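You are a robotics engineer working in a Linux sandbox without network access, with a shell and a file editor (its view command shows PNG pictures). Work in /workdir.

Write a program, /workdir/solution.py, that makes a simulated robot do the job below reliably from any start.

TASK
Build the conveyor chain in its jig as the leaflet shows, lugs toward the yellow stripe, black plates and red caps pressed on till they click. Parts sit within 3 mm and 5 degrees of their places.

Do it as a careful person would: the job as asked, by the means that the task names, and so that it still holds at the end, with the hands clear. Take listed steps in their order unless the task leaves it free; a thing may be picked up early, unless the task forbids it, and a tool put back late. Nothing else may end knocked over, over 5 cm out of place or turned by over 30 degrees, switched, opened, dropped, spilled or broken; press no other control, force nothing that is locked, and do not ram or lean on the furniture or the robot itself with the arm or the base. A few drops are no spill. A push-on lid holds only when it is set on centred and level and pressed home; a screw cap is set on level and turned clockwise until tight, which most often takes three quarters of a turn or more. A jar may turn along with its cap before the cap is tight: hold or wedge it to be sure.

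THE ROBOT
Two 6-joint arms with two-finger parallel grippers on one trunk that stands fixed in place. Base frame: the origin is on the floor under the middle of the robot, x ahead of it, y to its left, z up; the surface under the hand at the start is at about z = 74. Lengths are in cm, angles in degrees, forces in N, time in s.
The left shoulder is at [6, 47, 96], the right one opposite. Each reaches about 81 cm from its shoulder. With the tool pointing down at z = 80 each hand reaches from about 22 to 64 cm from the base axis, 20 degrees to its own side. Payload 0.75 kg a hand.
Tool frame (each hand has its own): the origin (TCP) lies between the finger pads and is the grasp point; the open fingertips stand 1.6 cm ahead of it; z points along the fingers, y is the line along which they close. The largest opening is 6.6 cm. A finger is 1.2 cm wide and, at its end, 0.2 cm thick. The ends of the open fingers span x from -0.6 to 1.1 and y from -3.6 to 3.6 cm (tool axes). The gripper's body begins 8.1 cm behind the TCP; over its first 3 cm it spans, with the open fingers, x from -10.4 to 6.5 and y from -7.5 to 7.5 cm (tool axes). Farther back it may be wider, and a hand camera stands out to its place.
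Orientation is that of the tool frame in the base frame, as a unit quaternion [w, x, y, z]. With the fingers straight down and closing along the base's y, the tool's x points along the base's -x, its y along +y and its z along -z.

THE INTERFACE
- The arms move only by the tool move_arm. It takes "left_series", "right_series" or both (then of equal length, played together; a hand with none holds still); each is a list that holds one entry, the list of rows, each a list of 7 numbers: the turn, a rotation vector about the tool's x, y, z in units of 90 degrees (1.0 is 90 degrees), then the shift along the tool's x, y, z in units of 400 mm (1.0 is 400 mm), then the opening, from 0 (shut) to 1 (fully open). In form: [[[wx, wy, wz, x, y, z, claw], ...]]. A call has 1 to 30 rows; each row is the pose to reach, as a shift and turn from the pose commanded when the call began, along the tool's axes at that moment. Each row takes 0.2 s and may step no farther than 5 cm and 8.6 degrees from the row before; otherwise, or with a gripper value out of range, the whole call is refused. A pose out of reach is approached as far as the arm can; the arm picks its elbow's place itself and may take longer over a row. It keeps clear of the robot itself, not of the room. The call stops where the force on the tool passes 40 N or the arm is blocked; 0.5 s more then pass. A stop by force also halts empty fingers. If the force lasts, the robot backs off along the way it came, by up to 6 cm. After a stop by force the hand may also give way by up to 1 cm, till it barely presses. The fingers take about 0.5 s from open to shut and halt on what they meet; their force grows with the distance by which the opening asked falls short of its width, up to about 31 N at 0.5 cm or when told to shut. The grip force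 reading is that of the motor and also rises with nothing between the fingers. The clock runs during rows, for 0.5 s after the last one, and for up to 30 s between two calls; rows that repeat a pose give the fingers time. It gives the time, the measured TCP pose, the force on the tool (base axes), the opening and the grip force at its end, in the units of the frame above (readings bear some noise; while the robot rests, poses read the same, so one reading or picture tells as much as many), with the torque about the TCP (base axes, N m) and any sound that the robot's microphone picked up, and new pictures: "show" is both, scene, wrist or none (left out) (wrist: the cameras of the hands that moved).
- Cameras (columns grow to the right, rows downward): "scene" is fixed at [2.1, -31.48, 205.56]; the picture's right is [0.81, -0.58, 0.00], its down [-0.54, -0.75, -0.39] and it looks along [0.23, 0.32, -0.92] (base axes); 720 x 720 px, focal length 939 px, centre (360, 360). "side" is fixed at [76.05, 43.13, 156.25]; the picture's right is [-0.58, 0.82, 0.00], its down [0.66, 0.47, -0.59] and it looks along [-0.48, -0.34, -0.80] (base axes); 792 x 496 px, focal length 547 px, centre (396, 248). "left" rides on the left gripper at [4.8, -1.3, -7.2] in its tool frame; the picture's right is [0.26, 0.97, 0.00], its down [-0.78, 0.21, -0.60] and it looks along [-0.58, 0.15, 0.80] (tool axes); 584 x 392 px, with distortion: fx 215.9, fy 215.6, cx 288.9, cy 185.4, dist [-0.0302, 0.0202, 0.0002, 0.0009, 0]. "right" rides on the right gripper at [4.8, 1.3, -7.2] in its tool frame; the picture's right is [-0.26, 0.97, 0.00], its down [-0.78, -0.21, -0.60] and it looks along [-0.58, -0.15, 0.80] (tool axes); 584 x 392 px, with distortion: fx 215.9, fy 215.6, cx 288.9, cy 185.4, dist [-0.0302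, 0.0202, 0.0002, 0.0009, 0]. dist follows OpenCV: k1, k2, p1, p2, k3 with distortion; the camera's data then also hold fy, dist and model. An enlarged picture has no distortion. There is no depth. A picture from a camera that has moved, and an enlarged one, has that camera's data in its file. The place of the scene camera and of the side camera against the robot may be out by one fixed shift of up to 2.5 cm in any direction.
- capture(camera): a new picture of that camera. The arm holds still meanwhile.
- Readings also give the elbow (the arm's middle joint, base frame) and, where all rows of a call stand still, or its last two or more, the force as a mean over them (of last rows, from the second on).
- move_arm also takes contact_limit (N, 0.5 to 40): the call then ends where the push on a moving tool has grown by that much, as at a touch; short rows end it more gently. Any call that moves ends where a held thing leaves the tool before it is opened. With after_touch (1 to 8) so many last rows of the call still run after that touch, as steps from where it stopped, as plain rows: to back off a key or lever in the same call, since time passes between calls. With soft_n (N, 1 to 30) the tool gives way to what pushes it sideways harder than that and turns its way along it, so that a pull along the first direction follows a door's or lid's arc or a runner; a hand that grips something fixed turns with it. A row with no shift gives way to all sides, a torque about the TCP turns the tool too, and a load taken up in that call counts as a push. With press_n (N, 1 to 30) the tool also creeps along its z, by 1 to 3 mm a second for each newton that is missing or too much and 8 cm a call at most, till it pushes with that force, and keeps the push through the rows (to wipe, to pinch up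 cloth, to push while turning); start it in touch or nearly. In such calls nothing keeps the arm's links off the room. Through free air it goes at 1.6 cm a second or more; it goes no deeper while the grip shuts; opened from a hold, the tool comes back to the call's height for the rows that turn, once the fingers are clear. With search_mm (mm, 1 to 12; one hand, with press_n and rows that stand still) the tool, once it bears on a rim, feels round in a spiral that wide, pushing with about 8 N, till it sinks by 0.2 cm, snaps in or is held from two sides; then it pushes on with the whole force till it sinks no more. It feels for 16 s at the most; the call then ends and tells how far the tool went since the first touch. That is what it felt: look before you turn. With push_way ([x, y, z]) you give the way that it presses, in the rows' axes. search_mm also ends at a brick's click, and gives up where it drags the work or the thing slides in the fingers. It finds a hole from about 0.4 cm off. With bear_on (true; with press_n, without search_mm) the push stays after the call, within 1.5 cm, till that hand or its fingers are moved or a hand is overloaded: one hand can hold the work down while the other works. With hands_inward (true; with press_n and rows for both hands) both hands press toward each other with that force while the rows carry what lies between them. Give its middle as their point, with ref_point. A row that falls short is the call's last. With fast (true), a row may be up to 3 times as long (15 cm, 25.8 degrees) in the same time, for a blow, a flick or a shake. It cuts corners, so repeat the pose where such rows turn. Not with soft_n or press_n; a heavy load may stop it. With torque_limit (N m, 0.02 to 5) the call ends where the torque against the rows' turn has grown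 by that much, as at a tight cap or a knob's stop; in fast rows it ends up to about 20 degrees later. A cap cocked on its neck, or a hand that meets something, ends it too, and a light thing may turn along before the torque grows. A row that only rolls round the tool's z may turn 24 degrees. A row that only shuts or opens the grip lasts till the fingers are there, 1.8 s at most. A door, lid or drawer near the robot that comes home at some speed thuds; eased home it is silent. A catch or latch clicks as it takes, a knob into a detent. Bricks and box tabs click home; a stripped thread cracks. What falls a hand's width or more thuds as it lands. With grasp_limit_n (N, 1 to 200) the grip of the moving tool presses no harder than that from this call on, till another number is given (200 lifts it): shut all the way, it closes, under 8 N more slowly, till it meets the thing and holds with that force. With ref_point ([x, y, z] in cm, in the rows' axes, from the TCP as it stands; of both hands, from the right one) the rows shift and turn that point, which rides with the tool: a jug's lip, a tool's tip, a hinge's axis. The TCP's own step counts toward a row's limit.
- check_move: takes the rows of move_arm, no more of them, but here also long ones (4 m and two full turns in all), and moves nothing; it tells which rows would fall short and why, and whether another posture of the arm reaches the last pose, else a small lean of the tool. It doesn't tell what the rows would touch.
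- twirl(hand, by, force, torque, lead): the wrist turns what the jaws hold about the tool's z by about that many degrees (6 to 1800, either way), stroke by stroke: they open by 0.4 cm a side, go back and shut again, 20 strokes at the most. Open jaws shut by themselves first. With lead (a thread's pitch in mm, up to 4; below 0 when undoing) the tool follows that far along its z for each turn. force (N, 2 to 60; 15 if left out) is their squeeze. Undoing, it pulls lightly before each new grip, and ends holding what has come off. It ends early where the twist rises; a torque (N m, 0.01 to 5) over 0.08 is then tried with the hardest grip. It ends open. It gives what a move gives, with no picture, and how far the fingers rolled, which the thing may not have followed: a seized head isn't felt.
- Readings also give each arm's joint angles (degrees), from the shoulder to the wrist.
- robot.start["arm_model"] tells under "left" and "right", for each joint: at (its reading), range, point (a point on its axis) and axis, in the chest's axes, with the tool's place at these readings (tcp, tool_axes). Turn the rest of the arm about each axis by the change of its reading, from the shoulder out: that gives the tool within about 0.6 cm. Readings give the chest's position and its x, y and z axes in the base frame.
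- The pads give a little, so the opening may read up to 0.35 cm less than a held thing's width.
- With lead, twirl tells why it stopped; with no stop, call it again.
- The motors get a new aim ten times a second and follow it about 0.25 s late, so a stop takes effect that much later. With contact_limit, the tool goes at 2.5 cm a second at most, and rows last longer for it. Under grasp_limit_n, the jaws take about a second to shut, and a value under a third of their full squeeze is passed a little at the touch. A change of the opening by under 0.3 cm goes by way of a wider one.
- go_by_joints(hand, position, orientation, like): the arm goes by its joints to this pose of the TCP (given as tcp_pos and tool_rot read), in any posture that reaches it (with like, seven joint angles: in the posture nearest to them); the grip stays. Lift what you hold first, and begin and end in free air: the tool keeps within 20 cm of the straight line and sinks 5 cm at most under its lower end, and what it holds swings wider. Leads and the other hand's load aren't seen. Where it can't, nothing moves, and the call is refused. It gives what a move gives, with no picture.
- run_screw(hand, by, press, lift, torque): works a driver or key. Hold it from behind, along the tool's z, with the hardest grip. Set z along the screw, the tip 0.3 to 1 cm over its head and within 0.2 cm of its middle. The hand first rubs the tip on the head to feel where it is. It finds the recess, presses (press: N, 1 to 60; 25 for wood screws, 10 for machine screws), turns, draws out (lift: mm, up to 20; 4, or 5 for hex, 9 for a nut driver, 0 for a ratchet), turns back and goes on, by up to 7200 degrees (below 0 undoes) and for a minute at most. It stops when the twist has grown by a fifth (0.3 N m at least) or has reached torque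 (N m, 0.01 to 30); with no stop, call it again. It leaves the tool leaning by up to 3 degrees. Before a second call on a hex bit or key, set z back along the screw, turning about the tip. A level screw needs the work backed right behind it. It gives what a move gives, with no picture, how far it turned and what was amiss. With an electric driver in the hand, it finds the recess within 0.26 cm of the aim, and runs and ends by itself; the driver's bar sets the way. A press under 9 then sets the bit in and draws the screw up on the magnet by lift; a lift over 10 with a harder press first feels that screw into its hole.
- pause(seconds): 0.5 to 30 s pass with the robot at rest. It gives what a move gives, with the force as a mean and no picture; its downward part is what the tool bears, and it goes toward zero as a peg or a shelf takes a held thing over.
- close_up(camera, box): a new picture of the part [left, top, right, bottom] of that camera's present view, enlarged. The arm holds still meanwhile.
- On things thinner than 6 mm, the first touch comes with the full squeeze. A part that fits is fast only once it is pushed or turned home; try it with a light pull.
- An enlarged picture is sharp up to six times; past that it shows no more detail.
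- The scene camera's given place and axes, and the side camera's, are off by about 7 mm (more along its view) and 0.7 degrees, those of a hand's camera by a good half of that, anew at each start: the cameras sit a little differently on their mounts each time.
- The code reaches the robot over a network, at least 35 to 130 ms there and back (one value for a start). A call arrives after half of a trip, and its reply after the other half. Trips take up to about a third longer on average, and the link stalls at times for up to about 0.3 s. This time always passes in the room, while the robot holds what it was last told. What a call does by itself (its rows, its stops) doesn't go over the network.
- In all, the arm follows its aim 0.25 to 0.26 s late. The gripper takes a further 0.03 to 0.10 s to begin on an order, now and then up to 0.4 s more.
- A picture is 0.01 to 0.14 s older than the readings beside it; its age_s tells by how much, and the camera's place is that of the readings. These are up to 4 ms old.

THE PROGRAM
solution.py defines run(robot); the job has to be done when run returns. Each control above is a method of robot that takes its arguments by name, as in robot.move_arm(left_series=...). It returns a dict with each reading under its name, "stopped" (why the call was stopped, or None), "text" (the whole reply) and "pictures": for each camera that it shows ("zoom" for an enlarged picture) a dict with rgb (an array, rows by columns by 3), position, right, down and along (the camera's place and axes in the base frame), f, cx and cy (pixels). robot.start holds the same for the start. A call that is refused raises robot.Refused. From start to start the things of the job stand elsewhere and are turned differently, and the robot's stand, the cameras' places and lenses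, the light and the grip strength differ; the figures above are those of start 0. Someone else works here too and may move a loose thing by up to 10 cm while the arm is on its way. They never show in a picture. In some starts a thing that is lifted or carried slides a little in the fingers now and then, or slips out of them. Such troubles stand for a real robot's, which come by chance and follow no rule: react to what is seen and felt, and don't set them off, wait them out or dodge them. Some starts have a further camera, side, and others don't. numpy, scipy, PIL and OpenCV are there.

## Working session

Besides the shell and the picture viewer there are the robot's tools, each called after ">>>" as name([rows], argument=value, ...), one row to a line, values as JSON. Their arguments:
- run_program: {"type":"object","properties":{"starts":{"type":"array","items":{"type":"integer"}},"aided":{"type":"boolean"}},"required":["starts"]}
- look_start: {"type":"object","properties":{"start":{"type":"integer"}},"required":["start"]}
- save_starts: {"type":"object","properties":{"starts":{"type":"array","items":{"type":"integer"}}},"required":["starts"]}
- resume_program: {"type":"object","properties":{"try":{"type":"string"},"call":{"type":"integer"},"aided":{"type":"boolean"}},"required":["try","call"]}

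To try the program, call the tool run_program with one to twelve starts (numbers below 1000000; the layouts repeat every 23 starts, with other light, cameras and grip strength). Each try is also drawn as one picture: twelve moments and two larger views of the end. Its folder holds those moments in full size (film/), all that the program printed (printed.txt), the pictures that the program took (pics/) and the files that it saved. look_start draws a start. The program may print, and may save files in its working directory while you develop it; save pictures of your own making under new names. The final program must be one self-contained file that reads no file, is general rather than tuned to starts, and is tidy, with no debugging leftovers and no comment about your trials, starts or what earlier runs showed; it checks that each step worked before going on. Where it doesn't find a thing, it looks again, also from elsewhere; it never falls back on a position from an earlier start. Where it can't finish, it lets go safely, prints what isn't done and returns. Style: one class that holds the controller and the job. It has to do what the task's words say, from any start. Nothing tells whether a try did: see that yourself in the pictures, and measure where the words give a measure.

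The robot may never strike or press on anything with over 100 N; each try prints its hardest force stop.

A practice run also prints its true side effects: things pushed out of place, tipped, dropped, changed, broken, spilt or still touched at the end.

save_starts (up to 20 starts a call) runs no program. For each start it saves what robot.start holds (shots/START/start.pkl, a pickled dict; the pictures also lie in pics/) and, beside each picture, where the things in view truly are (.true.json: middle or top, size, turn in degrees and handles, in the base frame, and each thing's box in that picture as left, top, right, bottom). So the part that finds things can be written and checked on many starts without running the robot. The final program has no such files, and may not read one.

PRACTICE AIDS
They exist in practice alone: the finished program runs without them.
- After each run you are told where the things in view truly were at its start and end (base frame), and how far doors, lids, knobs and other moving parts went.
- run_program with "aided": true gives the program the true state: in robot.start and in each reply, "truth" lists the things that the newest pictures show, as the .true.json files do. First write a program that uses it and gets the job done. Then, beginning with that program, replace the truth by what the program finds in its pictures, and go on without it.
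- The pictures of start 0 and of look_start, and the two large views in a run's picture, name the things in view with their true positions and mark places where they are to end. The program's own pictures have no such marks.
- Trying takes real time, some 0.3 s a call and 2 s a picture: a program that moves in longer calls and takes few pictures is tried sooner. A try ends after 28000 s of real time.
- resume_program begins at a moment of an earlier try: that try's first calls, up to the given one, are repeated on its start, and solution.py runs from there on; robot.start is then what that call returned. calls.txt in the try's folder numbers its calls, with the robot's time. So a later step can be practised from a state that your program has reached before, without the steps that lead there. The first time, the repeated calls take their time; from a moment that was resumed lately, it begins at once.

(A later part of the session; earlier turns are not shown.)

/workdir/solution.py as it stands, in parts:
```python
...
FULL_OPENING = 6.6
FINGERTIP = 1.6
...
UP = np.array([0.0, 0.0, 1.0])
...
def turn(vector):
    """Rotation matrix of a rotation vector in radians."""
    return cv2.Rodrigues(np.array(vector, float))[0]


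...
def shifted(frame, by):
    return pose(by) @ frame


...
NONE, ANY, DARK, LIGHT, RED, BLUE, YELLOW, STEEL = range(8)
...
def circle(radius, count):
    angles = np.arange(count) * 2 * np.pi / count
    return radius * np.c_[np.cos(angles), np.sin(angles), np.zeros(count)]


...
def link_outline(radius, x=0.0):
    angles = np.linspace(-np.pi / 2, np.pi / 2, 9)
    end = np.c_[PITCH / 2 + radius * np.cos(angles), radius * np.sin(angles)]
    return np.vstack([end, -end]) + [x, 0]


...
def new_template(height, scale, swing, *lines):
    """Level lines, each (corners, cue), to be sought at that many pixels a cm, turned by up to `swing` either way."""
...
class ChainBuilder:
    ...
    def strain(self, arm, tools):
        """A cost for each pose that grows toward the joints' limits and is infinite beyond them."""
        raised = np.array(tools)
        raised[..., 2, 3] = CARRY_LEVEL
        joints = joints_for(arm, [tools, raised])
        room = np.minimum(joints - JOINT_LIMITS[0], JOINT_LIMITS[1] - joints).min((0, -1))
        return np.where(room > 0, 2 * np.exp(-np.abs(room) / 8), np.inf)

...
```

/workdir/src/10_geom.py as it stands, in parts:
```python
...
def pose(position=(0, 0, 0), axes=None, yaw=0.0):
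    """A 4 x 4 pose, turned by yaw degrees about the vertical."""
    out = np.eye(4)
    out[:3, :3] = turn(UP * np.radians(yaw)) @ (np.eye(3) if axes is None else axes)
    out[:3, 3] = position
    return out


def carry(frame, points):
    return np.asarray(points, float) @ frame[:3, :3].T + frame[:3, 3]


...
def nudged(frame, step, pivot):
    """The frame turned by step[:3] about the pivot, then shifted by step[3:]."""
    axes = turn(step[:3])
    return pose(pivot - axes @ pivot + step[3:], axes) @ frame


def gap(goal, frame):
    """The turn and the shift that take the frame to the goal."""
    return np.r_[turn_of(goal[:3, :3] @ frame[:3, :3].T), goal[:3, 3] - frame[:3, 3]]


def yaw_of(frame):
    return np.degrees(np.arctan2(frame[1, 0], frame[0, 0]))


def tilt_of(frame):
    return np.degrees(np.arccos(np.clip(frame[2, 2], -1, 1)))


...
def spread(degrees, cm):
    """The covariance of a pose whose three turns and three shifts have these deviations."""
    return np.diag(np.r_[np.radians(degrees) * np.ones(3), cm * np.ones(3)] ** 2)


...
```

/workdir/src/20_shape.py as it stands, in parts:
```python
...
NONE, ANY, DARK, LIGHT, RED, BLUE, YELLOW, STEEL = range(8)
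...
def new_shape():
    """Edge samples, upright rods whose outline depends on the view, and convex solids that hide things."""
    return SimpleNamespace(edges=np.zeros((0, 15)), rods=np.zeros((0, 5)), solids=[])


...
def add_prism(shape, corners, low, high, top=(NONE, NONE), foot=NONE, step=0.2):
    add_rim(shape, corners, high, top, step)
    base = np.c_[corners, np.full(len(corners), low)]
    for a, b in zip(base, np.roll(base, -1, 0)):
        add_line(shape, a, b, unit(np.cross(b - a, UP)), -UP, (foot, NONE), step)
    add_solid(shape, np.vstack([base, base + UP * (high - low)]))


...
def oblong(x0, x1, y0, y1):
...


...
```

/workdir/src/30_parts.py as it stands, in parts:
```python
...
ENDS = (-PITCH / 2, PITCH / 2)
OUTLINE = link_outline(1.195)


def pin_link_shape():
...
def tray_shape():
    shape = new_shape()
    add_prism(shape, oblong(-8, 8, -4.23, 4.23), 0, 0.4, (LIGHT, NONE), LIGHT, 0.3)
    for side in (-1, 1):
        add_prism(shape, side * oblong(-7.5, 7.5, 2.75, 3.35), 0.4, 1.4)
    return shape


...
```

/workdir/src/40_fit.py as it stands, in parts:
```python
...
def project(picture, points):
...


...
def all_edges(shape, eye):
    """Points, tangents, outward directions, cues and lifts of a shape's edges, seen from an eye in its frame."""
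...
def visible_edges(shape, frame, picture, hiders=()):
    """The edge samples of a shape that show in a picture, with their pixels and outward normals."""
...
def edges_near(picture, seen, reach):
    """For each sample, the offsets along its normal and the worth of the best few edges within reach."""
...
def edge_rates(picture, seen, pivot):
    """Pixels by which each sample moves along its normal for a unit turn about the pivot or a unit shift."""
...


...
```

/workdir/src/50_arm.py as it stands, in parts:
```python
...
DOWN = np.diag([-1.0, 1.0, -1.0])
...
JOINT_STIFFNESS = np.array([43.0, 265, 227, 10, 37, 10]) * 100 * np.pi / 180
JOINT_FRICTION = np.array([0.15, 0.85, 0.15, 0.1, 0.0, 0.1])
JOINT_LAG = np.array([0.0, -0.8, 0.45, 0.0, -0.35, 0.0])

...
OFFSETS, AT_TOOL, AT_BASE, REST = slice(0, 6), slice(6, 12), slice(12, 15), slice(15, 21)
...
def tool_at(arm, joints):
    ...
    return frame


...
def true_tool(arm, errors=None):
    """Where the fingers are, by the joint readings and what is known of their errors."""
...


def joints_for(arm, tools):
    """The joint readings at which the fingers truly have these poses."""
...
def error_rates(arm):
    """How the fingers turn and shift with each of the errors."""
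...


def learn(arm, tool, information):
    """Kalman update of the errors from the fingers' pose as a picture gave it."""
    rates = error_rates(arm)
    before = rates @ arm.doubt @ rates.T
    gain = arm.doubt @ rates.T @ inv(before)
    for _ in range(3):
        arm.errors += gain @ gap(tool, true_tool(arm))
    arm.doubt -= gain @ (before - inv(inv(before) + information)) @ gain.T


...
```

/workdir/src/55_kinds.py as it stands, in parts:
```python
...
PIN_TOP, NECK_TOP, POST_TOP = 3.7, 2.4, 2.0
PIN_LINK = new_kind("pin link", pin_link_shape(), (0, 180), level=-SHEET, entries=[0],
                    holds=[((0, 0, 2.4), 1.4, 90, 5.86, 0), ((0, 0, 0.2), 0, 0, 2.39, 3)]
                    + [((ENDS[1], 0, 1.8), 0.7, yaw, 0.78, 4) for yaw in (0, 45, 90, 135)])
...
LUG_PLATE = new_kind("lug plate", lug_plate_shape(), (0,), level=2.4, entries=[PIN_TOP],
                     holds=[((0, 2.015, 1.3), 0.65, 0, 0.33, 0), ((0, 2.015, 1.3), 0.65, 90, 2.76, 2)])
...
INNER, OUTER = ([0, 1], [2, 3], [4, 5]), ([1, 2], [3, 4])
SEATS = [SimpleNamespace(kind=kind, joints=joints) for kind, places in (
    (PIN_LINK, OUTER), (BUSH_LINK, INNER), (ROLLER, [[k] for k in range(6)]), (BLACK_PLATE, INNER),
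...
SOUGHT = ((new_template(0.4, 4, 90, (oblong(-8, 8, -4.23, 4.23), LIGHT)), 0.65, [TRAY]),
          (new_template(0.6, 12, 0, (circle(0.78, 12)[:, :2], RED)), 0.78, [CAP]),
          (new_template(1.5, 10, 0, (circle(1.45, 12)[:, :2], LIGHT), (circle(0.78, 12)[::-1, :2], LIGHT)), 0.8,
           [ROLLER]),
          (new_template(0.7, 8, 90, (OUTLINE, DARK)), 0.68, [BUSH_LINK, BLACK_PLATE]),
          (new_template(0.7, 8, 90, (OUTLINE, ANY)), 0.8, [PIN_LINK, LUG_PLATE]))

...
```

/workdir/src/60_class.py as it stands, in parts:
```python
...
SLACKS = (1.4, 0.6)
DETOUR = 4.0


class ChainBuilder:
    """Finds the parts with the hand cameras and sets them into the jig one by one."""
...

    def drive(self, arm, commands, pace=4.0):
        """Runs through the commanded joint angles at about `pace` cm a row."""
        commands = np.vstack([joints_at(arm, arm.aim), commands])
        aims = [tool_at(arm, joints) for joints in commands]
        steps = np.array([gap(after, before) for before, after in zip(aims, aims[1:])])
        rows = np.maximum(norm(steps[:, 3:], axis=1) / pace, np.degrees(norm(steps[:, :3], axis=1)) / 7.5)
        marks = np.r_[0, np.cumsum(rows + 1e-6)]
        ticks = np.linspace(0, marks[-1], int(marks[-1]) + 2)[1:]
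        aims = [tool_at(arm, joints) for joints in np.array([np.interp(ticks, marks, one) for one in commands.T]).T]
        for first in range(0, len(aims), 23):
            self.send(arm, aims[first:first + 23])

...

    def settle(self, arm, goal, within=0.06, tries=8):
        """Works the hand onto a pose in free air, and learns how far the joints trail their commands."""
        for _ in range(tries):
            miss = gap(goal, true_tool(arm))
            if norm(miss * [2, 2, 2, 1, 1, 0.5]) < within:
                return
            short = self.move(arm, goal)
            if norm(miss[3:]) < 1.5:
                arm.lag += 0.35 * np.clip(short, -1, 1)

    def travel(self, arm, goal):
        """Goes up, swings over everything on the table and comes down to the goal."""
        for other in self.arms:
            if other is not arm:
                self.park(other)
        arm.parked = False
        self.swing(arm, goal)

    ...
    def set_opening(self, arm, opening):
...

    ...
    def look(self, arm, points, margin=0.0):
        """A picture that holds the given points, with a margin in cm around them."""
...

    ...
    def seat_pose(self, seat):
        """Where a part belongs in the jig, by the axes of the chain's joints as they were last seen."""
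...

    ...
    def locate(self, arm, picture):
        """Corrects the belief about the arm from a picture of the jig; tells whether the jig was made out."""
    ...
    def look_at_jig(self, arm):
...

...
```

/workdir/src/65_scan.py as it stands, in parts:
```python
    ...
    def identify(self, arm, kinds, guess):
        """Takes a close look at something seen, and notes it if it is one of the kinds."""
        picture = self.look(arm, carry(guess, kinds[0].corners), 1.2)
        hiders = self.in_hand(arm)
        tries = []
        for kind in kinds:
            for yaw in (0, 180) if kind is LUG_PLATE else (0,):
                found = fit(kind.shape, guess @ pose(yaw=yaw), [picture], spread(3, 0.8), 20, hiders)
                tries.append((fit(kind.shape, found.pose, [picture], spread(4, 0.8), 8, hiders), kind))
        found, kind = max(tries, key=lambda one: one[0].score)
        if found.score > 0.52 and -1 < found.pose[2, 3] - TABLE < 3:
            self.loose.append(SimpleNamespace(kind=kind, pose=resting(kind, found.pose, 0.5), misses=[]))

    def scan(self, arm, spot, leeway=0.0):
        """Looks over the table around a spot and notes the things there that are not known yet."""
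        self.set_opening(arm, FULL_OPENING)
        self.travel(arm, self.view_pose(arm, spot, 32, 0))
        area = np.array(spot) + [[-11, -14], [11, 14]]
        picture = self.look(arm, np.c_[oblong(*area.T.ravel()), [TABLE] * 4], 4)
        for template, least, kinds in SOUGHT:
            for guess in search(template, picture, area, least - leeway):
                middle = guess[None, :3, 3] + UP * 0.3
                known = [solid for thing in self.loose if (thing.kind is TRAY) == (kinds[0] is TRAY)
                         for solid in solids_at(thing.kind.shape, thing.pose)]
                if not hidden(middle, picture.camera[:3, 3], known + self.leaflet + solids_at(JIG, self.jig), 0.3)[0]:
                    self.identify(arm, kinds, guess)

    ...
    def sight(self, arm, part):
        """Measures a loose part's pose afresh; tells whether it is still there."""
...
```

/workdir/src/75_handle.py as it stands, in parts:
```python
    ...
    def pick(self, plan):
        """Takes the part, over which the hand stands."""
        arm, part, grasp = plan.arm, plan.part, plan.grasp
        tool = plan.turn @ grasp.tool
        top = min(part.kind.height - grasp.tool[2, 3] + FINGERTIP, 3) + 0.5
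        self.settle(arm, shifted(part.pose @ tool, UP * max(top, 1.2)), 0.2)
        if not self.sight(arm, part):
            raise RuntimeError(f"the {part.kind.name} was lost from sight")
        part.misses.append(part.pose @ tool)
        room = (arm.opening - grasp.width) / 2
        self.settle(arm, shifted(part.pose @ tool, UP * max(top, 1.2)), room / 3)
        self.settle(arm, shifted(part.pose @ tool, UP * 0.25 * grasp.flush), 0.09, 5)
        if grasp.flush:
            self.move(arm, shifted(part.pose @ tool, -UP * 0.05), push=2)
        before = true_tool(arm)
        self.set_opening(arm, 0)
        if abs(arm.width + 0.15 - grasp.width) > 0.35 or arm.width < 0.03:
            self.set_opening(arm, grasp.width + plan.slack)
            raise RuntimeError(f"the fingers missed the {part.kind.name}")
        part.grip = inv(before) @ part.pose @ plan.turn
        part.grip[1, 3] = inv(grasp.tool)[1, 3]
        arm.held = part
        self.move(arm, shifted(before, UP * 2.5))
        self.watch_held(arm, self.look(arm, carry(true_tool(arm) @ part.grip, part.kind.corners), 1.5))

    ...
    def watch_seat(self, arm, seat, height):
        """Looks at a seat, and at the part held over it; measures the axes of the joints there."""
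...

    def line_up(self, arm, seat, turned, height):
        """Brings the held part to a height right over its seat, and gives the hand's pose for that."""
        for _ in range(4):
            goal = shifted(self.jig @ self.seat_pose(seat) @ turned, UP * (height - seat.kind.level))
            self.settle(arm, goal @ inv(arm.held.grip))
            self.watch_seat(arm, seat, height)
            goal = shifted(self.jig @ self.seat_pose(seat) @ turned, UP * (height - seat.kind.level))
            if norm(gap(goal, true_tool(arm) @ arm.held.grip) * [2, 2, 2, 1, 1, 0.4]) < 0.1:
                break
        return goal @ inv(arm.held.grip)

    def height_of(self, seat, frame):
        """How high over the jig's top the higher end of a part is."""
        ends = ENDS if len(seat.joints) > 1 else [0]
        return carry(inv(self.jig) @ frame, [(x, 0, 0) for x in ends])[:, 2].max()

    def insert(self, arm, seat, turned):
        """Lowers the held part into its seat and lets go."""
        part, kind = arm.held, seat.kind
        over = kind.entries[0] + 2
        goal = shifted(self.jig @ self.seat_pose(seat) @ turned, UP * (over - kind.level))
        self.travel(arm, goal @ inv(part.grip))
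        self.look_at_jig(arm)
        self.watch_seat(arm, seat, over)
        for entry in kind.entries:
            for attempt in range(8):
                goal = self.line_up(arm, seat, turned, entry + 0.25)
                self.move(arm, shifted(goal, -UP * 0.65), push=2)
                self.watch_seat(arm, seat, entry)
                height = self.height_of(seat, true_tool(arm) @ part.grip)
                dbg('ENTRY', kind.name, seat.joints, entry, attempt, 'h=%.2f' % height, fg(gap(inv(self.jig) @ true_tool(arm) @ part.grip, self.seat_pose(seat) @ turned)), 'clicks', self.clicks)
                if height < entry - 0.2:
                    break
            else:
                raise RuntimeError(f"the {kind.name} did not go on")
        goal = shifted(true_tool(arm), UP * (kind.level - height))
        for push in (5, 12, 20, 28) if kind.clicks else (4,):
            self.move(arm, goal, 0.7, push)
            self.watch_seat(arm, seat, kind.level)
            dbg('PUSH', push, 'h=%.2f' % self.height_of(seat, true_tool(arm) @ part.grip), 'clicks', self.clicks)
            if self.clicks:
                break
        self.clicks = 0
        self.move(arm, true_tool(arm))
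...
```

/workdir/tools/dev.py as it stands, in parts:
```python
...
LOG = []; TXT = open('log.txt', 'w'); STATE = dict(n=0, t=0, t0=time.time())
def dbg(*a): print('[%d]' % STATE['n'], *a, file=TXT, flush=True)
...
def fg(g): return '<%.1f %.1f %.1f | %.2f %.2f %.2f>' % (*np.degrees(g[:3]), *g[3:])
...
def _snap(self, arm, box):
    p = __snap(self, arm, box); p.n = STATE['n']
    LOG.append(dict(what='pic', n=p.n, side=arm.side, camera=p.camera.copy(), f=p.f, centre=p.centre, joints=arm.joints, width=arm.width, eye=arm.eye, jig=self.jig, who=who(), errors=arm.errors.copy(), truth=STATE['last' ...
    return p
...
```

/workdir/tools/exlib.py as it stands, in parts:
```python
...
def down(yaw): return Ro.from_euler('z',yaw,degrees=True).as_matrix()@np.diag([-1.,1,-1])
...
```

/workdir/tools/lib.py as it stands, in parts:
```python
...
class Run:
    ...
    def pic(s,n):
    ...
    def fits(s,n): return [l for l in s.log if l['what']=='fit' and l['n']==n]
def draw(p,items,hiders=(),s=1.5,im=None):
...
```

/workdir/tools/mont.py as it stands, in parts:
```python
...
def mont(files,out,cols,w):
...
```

```bash
cd /workdir; cat > tmp/i1.py <<'EOF'
exec(open('/workdir/tools/lib.py').read())
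R=Run(sys.argv[1])
for n,l in R.pics.items():
    if l['who'].startswith('identify'):
        print(n,' | '.join('%s %.2f %d z%.1f t%.0f'%(f['name'][:5],f['score'],f['count'],f['pose'][2,3],tilt_of(f['pose'])) for f in R.fits(n)[1::2]),R.fits(n)[0]['pose'][:2,3].round(0))
EOF
python3 tmp/i1.py 010
```

```text
22 cap 0.86 113 z74.0 t0 [31.  4.]
23 rolle 0.91 137 z74.0 t0 [27. -4.]
24 rolle 0.94 138 z74.0 t0 [ 35. -16.]
25 rolle 0.93 138 z73.9 t0 [ 32. -10.]
26 bush  0.17 308 z73.9 t8 | black 0.34 122 z74.2 t1 [ 19. -15.]
27 bush  0.07 308 z76.2 t4 | black 0.10 121 z74.5 t1 [19. -9.]
30 tray 0.97 164 z76.1 t1 [ 40. -26.]
31 cap 0.90 113 z74.1 t0 [ 53. -14.]
36 cap 0.85 113 z74.0 t0 [ 54. -26.]
37 rolle 0.95 136 z73.9 t0 [ 53. -31.]
40 pin l 0.46 228 z74.7 t5 | lug p 0.59 171 z75.2 t2 | lug p 0.80 172 z75.0 t2 [ 43. -28.]
43 cap 0.87 112 z74.0 t1 [ 25. -38.]
63 rolle 0.93 139 z74.1 t0 [36. 15.]
64 bush  0.69 285 z74.1 t1 | black 0.66 123 z74.0 t1 [32. 29.]
65 bush  0.20 298 z73.3 t7 | black 0.37 124 z73.7 t3 [20. 27.]
66 bush  0.21 308 z73.5 t6 | black 0.42 112 z73.7 t0 [20. 16.]
67 bush  0.18 308 z73.4 t7 | black 0.39 118 z73.7 t1 [20. 13.]
68 bush  0.20 295 z73.4 t8 | black 0.36 124 z73.7 t2 [20. 29.]
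69 bush  0.09 308 z73.8 t6 | black 0.15 122 z74.2 t1 [20. 19.]
70 bush  0.19 302 z73.5 t7 | black 0.36 124 z73.8 t1 [20. 24.]
71 bush  0.19 308 z73.4 t7 | black 0.38 123 z73.7 t1 [20. 22.]
72 pin l 0.72 225 z74.0 t0 | lug p 0.53 171 z74.1 t3 | lug p 0.53 172 z74.1 t2 [26. 12.]
75 tray 0.91 141 z76.0 t1 [47. 32.]
76 rolle 0.93 138 z74.0 t0 [50. 17.]
77 pin l 0.91 221 z74.0 t1 | lug p 0.53 172 z73.9 t0 | lug p 0.43 169 z75.5 t12 [54. 10.]
82 bush  0.47 284 z75.4 t1 | black 0.97 121 z75.4 t1 [53. 34.]
85 bush  0.43 284 z75.1 t9 | black 0.91 123 z75.2 t4 [42. 32.]
86 bush  0.38 308 z75.0 t13 | black 0.91 123 z75.3 t1 [48. 33.]
87 pin l 0.27 228 z74.1 t5 | lug p 0.26 153 z74.4 t3 | lug p 0.09 172 z74.2 t2 [40. 33.]
88 pin l 0.14 218 z75.3 t2 | lug p 0.14 172 z76.1 t3 | lug p 0.16 170 z76.1 t2 [50. 35.]
89 pin l 0.12 223 z75.8 t8 | lug p 0.14 167 z75.9 t7 | lug p 0.16 171 z75.9 t3 [45. 34.]
92 bush  0.65 308 z74.0 t1 | black 0.77 121 z74.1 t2 [32. 39.]
93 bush  0.65 284 z74.3 t1 | black 0.82 121 z74.4 t3 [25. 36.]
94 pin l 0.31 203 z72.9 t4 | lug p 0.23 155 z73.4 t8 | lug p 0.30 151 z74.1 t9 [41. 32.]
```

```bash
cd /workdir && python3 tools/see.py 010 3 1500 29 30 r30 75 r92 92 r64 40 r40
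```

```text
(no output)
```

View /workdir/tmp/a.jpg

```text
read_image /workdir/tmp/a.jpg failed: ret.returncode=1, ret.stderr=b'convert: the picture is 4500x3009 pixels; each side may be at most 4096\n'
```

```bash
cd /workdir && python3 tools/see.py 010 3 520 29 30 r30 75 r92 92 r64 40 r40
```

```text
(no output)
```

View /workdir/tmp/a.jpg

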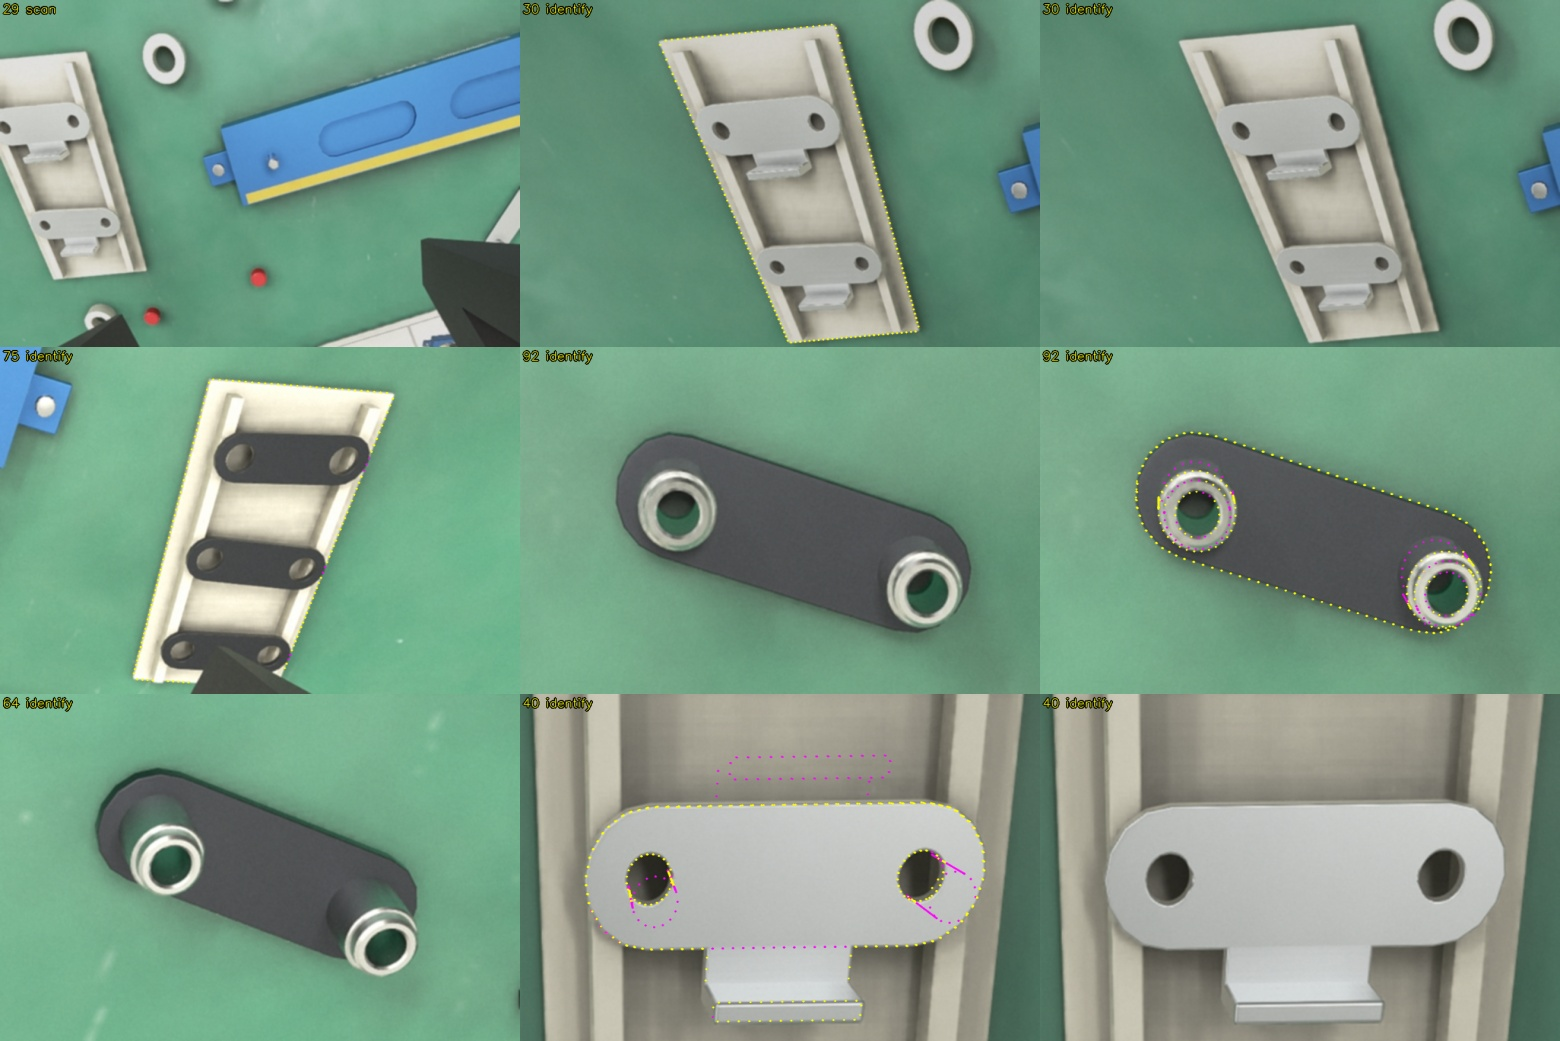

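```bash
cd /workdir && cat >> tools/lib.py <<'EOF'
def calib(build,par,free,pics,Ts,doubt,hid=None,its=(10,8,6,4,3,3,2,2),sig=0.3):
    """build(par[,pic]) -> shape; each picture has its own pose with prior covariance doubt"""
    par=dict(par);p0=dict(par);Ts=list(Ts);G=list(Ts);n=len(free);W=inv(doubt)
    for width in its:
        H=np.zeros((n+6*len(pics),)*2);g=np.zeros(len(H));sc=[];cache={}
        for i,(p,T) in enumerate(zip(pics,Ts)):
            a=(p.key,) if build.__code__.co_argcount>1 else ()
            if a not in cache: cache[a]=(build(SimpleNamespace(**par),*a),[build(SimpleNamespace(**{**par,k:par[k]+1e-5}),*a) for k in free])
            sh,shs=cache[a]
            v=visible_edges(sh,T,p,hid[i] if hid else ());o,w=edges_near(p,v,max(width,3));eye=carry(inv(T),p.camera[:3,3])
            Jp=np.array([((project(p,carry(T,all_edges(s2,eye)[0][v.index]))-v.pixels)*v.normals).sum(1)/1e-5 for s2 in shs]).T
            Jp[np.abs(Jp)>1000]=0
            Jm=np.c_[Jp,edge_rates(p,v,T[:3,3])];vt=w**2*np.exp(-.5*(o/(width/2.2))**2);vt/=vt.sum(1,keepdims=True)+.15
            ix=np.r_[np.arange(n),n+6*i+np.arange(6)];H[np.ix_(ix,ix)]+=Jm.T@(Jm*vt.sum(1)[:,None]);g[ix]+=Jm.T@(vt*o).sum(1)
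            H[np.ix_(ix[n:],ix[n:])]+=W;g[ix[n:]]-=W@gap(T,G[i])
            sc.append((w*np.exp(-.5*(o/1.1)**2)).max(1).mean())
        H[range(n),range(n)]+=1/sig**2;g[:n]-=np.array([par[k]-p0[k] for k in free])/sig**2
        d=np.linalg.solve(H,g)
        for k,x in zip(free,d): par[k]+=x
        Ts=[nudged(T,d[n+6*i:n+6*i+6],T[:3,3]) for i,T in enumerate(Ts)]
    sd=np.sqrt(np.diag(inv(H)))
    print(' '.join('%s=%.3f(%.3f)'%(k,par[k],s) for k,s in zip(free,sd)),'score',np.round(sc,2))
    return par,Ts
EOF
cat > tmp/i2.py <<'EOF'
exec(open('/workdir/tools/lib.py').read())
R=Run('010');pics=[R.pic(n) for n in (30,75)]
def build(p):
    s=new_shape();add_prism(s,oblong(-p.L,p.L,-p.W,p.W),0,.4,(LIGHT,NONE),LIGHT,.3)
    for side in(-1,1): add_prism(s,side*oblong(-p.l,p.l,p.a,p.b),.4,1.4,(LIGHT,LIGHT),NONE,.3)
    return s
Ts=[]
for p in pics:
    T=R.fits(p.n)[-1]['pose'];e=p.camera[:3,3];Ts.append(pose(e+(T[:3,3]-e)*(74-e[2])/(T[2,3]-e[2]),yaw=yaw_of(T)))
par,Ts=calib(build,dict(L=8.45,W=4.47,l=7.9,a=2.7,b=3.3),list('LWlab'),pics,Ts,spread(.5,[.5,.5,.1]))
sh=build(SimpleNamespace(**par));mont([draw(p,[(sh,T)]) for p,T in zip(pics,Ts)],'/workdir/tmp/a.jpg',2,700)
EOF
python3 tmp/i2.py
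```

```text
L=8.491(0.018) W=4.416(0.010) l=8.009(0.022) a=2.984(0.008) b=3.574(0.010) score [0.8  0.66]
```

View /workdir/tmp/a.jpg

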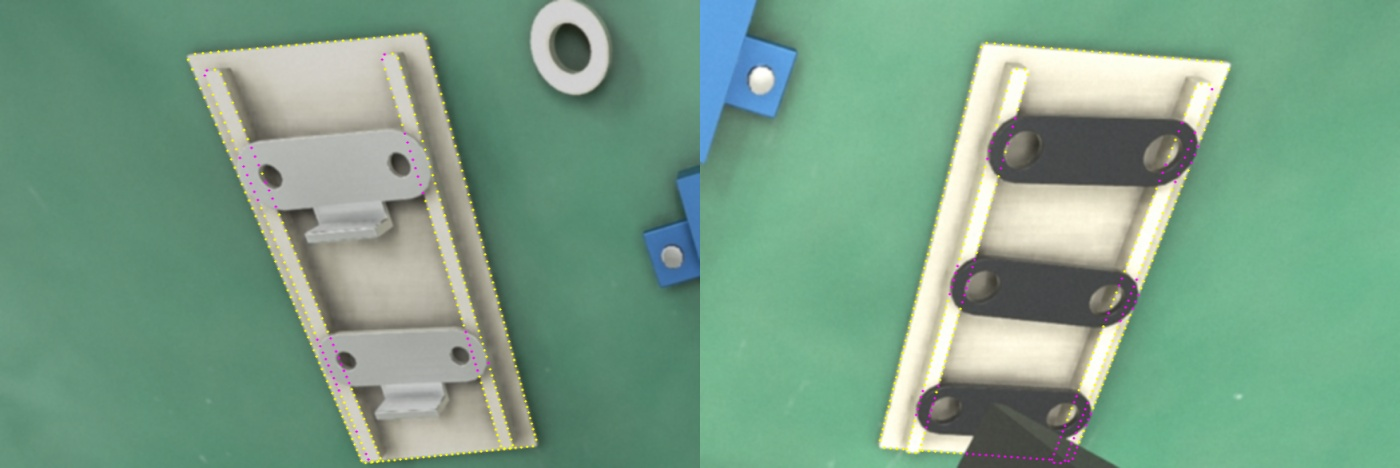

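```bash
cd /workdir && python3 - <<'EOF'
import re
def sub(f,a,b):
    s=open(f).read(); assert s.count(a)==1,(f,a,s.count(a)); open(f,'w').write(s.replace(a,b))
sub('src/30_parts.py','oblong(-8, 8, -4.23, 4.23)','TRAY_OUTLINE')
sub('src/30_parts.py','oblong(-7.5, 7.5, 2.75, 3.35)','oblong(-8, 8, 2.98, 3.58)')
sub('src/30_parts.py','OUTLINE = link_outline(1.195)\n','OUTLINE = link_outline(1.195)\nTRAY_OUTLINE = oblong(-8.5, 8.5, -4.42, 4.42)\n')
sub('src/55_kinds.py','oblong(-8, 8, -4.23, 4.23)','TRAY_OUTLINE')
sub('src/55_kinds.py','''(OUTLINE, ANY)), 0.8, [PIN_LINK, LUG_PLATE]))''','''(OUTLINE, ANY)), 0.8, [PIN_LINK, LUG_PLATE]),
          (new_template(1.0, 8, 90, (OUTLINE, ANY), *[(circle(0.44, 6)[:, :2] + (x, 0), ANY) for x in ENDS * 2]), 0.7,
           [LUG_PLATE]))''')
sub('src/50_arm.py','''JOINT_FRICTION = np.array([0.15, 0.85, 0.15, 0.1, 0.0, 0.1])
JOINT_LAG = np.array([0.0, -0.8, 0.45, 0.0, -0.35, 0.0])''','''JOINT_FRICTION = np.array([0.2, 0.87, 0.4, 0.28, 0.28, 0.28])
JOINT_LAG = np.array([0.0, -0.75, 0.35, -0.15, -0.3, 0.0])''')
sub('src/50_arm.py','''def learn(arm''','''def run_up(arm):
    """Degrees a cm for each joint in a descent that moves them all while the fingertips go straight down."""
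    rates = error_rates(arm)[:, OFFSETS]
    rates = rates[3:] + np.cross(rates[:3].T, true_tool(arm)[:3, 2] * FINGERTIP).T
    ways = np.radians([0.6, 0, 0.9, 0, 0, 1.0])
    ways[[1, 3, 4]] = np.linalg.solve(rates[:, [1, 3, 4]], -UP - rates @ ways)
    return np.degrees(ways)


def learn(arm''')
sub('src/60_class.py','''    def drive(self, arm, commands, pace=4.0):
        """Runs through the commanded joint angles at about `pace` cm a row."""''','''    def drive(self, arm, commands, pace=4.0, tail=()):
        """Runs through the commanded joint angles at about `pace` cm a row, and then through the tail row by row."""''')
sub('src/60_class.py','''        aims = [tool_at(arm, joints) for joints in np.array([np.interp(ticks, marks, one) for one in commands.T]).T]
''','''        commands = np.array([np.interp(ticks, marks, one) for one in commands.T]).T
        aims = [tool_at(arm, joints) for joints in [*commands, *tail]]
''')
s=open('src/60_class.py').read()
a=s.index('    def settle(');b=s.index('    def travel(')
s=s[:a]+'''    def land(self, arm, goal, touches=False):
        """Comes down on a pose with every joint in motion, so that friction leaves the same lag each time."""
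        wanted, ways = joints_for(arm, goal), run_up(arm)
        lead = JOINT_FRICTION * np.sign(ways)
        top = wanted - ways + arm.lag - lead
        self.drive(arm, [top], 2.0, [top] + [wanted - share * ways + arm.lag + lead for share in (0.6, 0.3, 0.1, 0)])
        miss = gap(goal, true_tool(arm)) * ([0, 0, 1, 1, 1, 0] if touches else 1)
        short = joints_for(arm, nudged(true_tool(arm), miss, goal[:3, 3])) - arm.joints
        arm.lag += (0.6 if touches else 0.85) * np.clip(short, -1.5, 1.5)
        return norm(miss * [2, 2, 2, 1, 1, 0.5])

    def settle(self, arm, goal, within=0.06, tries=4):
        """Works the hand onto a pose in free air."""
        for _ in range(tries):
            if self.land(arm, goal) < within:
                return

'''+s[b:]
open('src/60_class.py','w').write(s)
sub('src/65_scan.py','''        found, kind = max(tries, key=lambda one: one[0].score)''','''        found, kind = max(tries, key=lambda one: (one[0].score - 0.35) * one[0].count)''')
sub('src/65_scan.py','''        area = np.array(spot) + [[-11, -14], [11, 14]]''','''        area = np.array(spot) + [[-11, -14], [11, 14]]
        area[0, 0] = max(area[0, 0], self.jig[0, 3] - 22.5)''')
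s=open('src/75_handle.py').read()
a=s.index('        self.settle(arm, shifted(part.pose @ tool, UP * max(top, 1.2)), 0.2)');b=s.index('        before = true_tool(arm)')
s=s[:a]+'''        self.settle(arm, shifted(part.pose @ tool, UP * max(top, 1.2)), 0.25)
        if not self.sight(arm, part):
            raise RuntimeError(f"the {part.kind.name} was lost from sight")
        part.misses.append(part.pose @ tool)
        self.settle(arm, shifted(part.pose @ tool, UP * max(top, 1.2)), 0.1)
        self.land(arm, shifted(part.pose @ tool, -UP * 0.25 * grasp.flush), touches=True)
'''+s[b:]
a=s.index('    def line_up(');b=s.index('    def height_of(')
s=s[:a]+'''    def over_seat(self, arm, seat, turned, height):
        """The pose of the hand at which its part is right over the seat, at a height from the jig's top."""
        return shifted(self.jig @ self.seat_pose(seat) @ turned @ inv(arm.held.grip), UP * (height - seat.kind.level))

    def line_up(self, arm, seat, turned, height):
        for _ in range(4):
            self.settle(arm, self.over_seat(arm, seat, turned, height), 0.1)
            self.watch_seat(arm, seat, height)
            if norm(gap(self.over_seat(arm, seat, turned, height), true_tool(arm)) * [2, 2, 2, 1, 1, 0.4]) < 0.15:
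                return

'''+s[b:]
a=s.index('        over = kind.entries[0] + 2');b=s.index('        goal = shifted(true_tool(arm), UP * (kind.level - height))')
s=s[:a]+'''        over = seat.entries[0] + 2
        self.travel(arm, self.over_seat(arm, seat, turned, over))
        self.look_at_jig(arm)
        self.watch_seat(arm, seat, over)
        self.line_up(arm, seat, turned, seat.entries[0] + 0.3)
        for entry in seat.entries:
            for attempt, aside in enumerate(FEELERS):
                self.land(arm, shifted(self.over_seat(arm, seat, turned, entry - 0.45), aside), touches=True)
                self.watch_seat(arm, seat, entry)
                height = self.height_of(seat, true_tool(arm) @ part.grip)
                dbg('ENTRY', kind.name, seat.joints, entry, attempt, 'h=%.2f' % height, fg(gap(inv(self.jig) @ true_tool(arm) @ part.grip, self.seat_pose(seat) @ turned)), 'clicks', self.clicks)
                if height < entry - 0.14:
                    break
            else:
                raise RuntimeError(f"the {kind.name} did not go on")
'''+s[b:]
open('src/75_handle.py','w').write(s)
sub('src/60_class.py','DETOUR = 4.0\n','DETOUR = 4.0\nFEELERS = np.vstack([np.zeros((2, 3)), circle(0.09, 4), circle(0.17, 7)])\n')
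sub('src/55_kinds.py','SEATS = [SimpleNamespace(kind=kind, joints=joints) for kind, places in (','''

def new_seat(kind, joints):
    """A place in the chain, with the heights of the tops that a part has to get over on its way there."""
    stands = {PIN_TOP: any(0 < joint < 5 for joint in joints), POST_TOP: 0 in joints or 5 in joints}
    return SimpleNamespace(kind=kind, joints=joints, entries=[top for top in kind.entries if stands.get(top, True)])


SEATS = [new_seat(kind, joints) for kind, places in (''')
EOF
cat > tmp/study.py <<'EOF'

_insert = ChainBuilder.insert
def insert(self, arm, seat, turned):
    _insert(self, arm, seat, turned)
    print(STATE['n'], 'seated', seat.kind.name, seat.joints)
    if len(self.built) in (2, 5, 11, 14, 16, 20):
        self.set_opening(arm, FULL_OPENING)
        for yaw, lean in ((0, -20), (-60, -15), (60, -10), (-140, 0)):
            spot = self.jig[:3, 3] + (0, 5 * arm.sign, 2)
            T = pose(spot, DOWN @ turn((0, np.radians(lean), 0)), yaw * arm.sign) @ pose((-1.5, 0, -6))
            if not np.isfinite(self.strain(arm, T)): continue
            self.travel(arm, T)
            p = self.look(arm, spot, 10); LOG[-1]['study'] = len(self.built); self.locate(arm, p)
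ChainBuilder.insert = insert
EOF
sed -i "s/errors=arm.errors.copy(), truth/errors=arm.errors.copy(), built=len(self.built), axes=self.axes.copy(), held=arm.held and (arm.held.kind.name, arm.held.grip.copy()), truth/" tools/dev.py
./mk tmp/study.py; python3 -c "import ast;ast.parse(open('solution.py').read())"; python3 -c "exec(open('tools/lib.py').read());print([s.entries for s in SEATS]);print([len(t.points) for t,_,_ in SOUGHT])"
```

```text
[[0], [0], [3.7, 2.0], [3.7], [3.7, 2.0], [2.4], [3.7, 2.4], [3.7, 2.4], [3.7, 2.4], [3.7, 2.4], [2.4], [3.7, 2.4], [3.7, 2.4], [3.7, 2.4], [3.7], [3.7], [3.7], [3.7], [3.7], [3.7]]
[30, 12, 24, 28, 28, 52]
```

>>> run_program(starts=[0], aided=true)

```text
start 0: the program ran to its end; ended at 147 s after 154 calls; force stops 0; side effects: none; picture: runs/012_start0/film.png
truly, at the start (base frame, cm): pin link middle [53.6, 12.6, 76.1], turned -33.0 degrees; lug plate middle [35.9, -24.3, 76.4], turned -100.0 degrees; pin link middle [25.2, 14.3, 76.1], turned 56.0 degrees; lug plate middle [43.3, -25.7, 76.4], turned -103.0 degrees; bush link middle [31.3, 41.1, 75.2], turned -93.0 degrees; bush link middle [30.5, 30.4, 75.2], turned -94.0 degrees; bush link middle [24.2, 37.9, 75.2], turned -80.0 degrees; white chain roller middle [34.1, -13.8, 74.8], turned -100.0 degrees; white chain roller middle [49.0, 19.1, 74.8], turned -102.0 degrees; white chain roller middle [30.9, -8.3, 74.8], turned 50.0 degrees; white chain roller middle [35.5, 17.4, 74.8], turned 45.0 degrees; white chain roller middle [52.6, -28.6, 74.8], turned -93.0 degrees; white chain roller middle [26.2, -2.1, 74.8], turned 130.0 degrees; red pin cap middle [30.3, 5.8, 74.6], turned -44.0 degrees; red pin cap middle [53.8, -23.7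, 74.6], turned -129.0 degrees; red pin cap middle [24.8, -36.3, 74.6], turned -121.0 degrees
truly, at the end (base frame, cm): pin link middle [55.8, 11.0, 76.1], turned -33.0 degrees; lug plate middle [35.9, -24.3, 76.4], turned -100.0 degrees; pin link middle [42.2, 9.8, 77.7], turned -90.0 degrees; lug plate middle [43.3, -25.7, 76.4], turned -103.0 degrees; bush link middle [31.3, 41.1, 75.2], turned -93.0 degrees; bush link middle [30.5, 30.4, 75.2], turned -94.0 degrees; bush link middle [24.2, 37.9, 75.2], turned -80.0 degrees; white chain roller middle [34.1, -13.8, 74.8], turned -100.0 degrees; white chain roller middle [49.0, 19.1, 74.8], turned -102.0 degrees; white chain roller middle [30.9, -8.3, 74.8], turned 50.0 degrees; white chain roller middle [35.5, 17.4, 74.8], turned 45.0 degrees; white chain roller middle [52.6, -28.6, 74.8], turned -93.0 degrees; white chain roller middle [26.2, -2.1, 74.8], turned 130.0 degrees; red pin cap middle [30.3, 5.8, 74.6], turned -44.0 degrees; red pin cap middle [53.8, -23.7, 74.6], turned -129.0 degrees; red pin cap middle [24.8, -36.3, 74.6], turned -121.0 degrees
[2, 3, 6, 3, 2, 4, 2]
137 seated pin link [1, 2]
147 the left arm stopped: out of reach
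150 the pin link is gone
152 the pin link is gone
154 the pin link is gone
calls 154 sim 147 real 188 cpu 19
```

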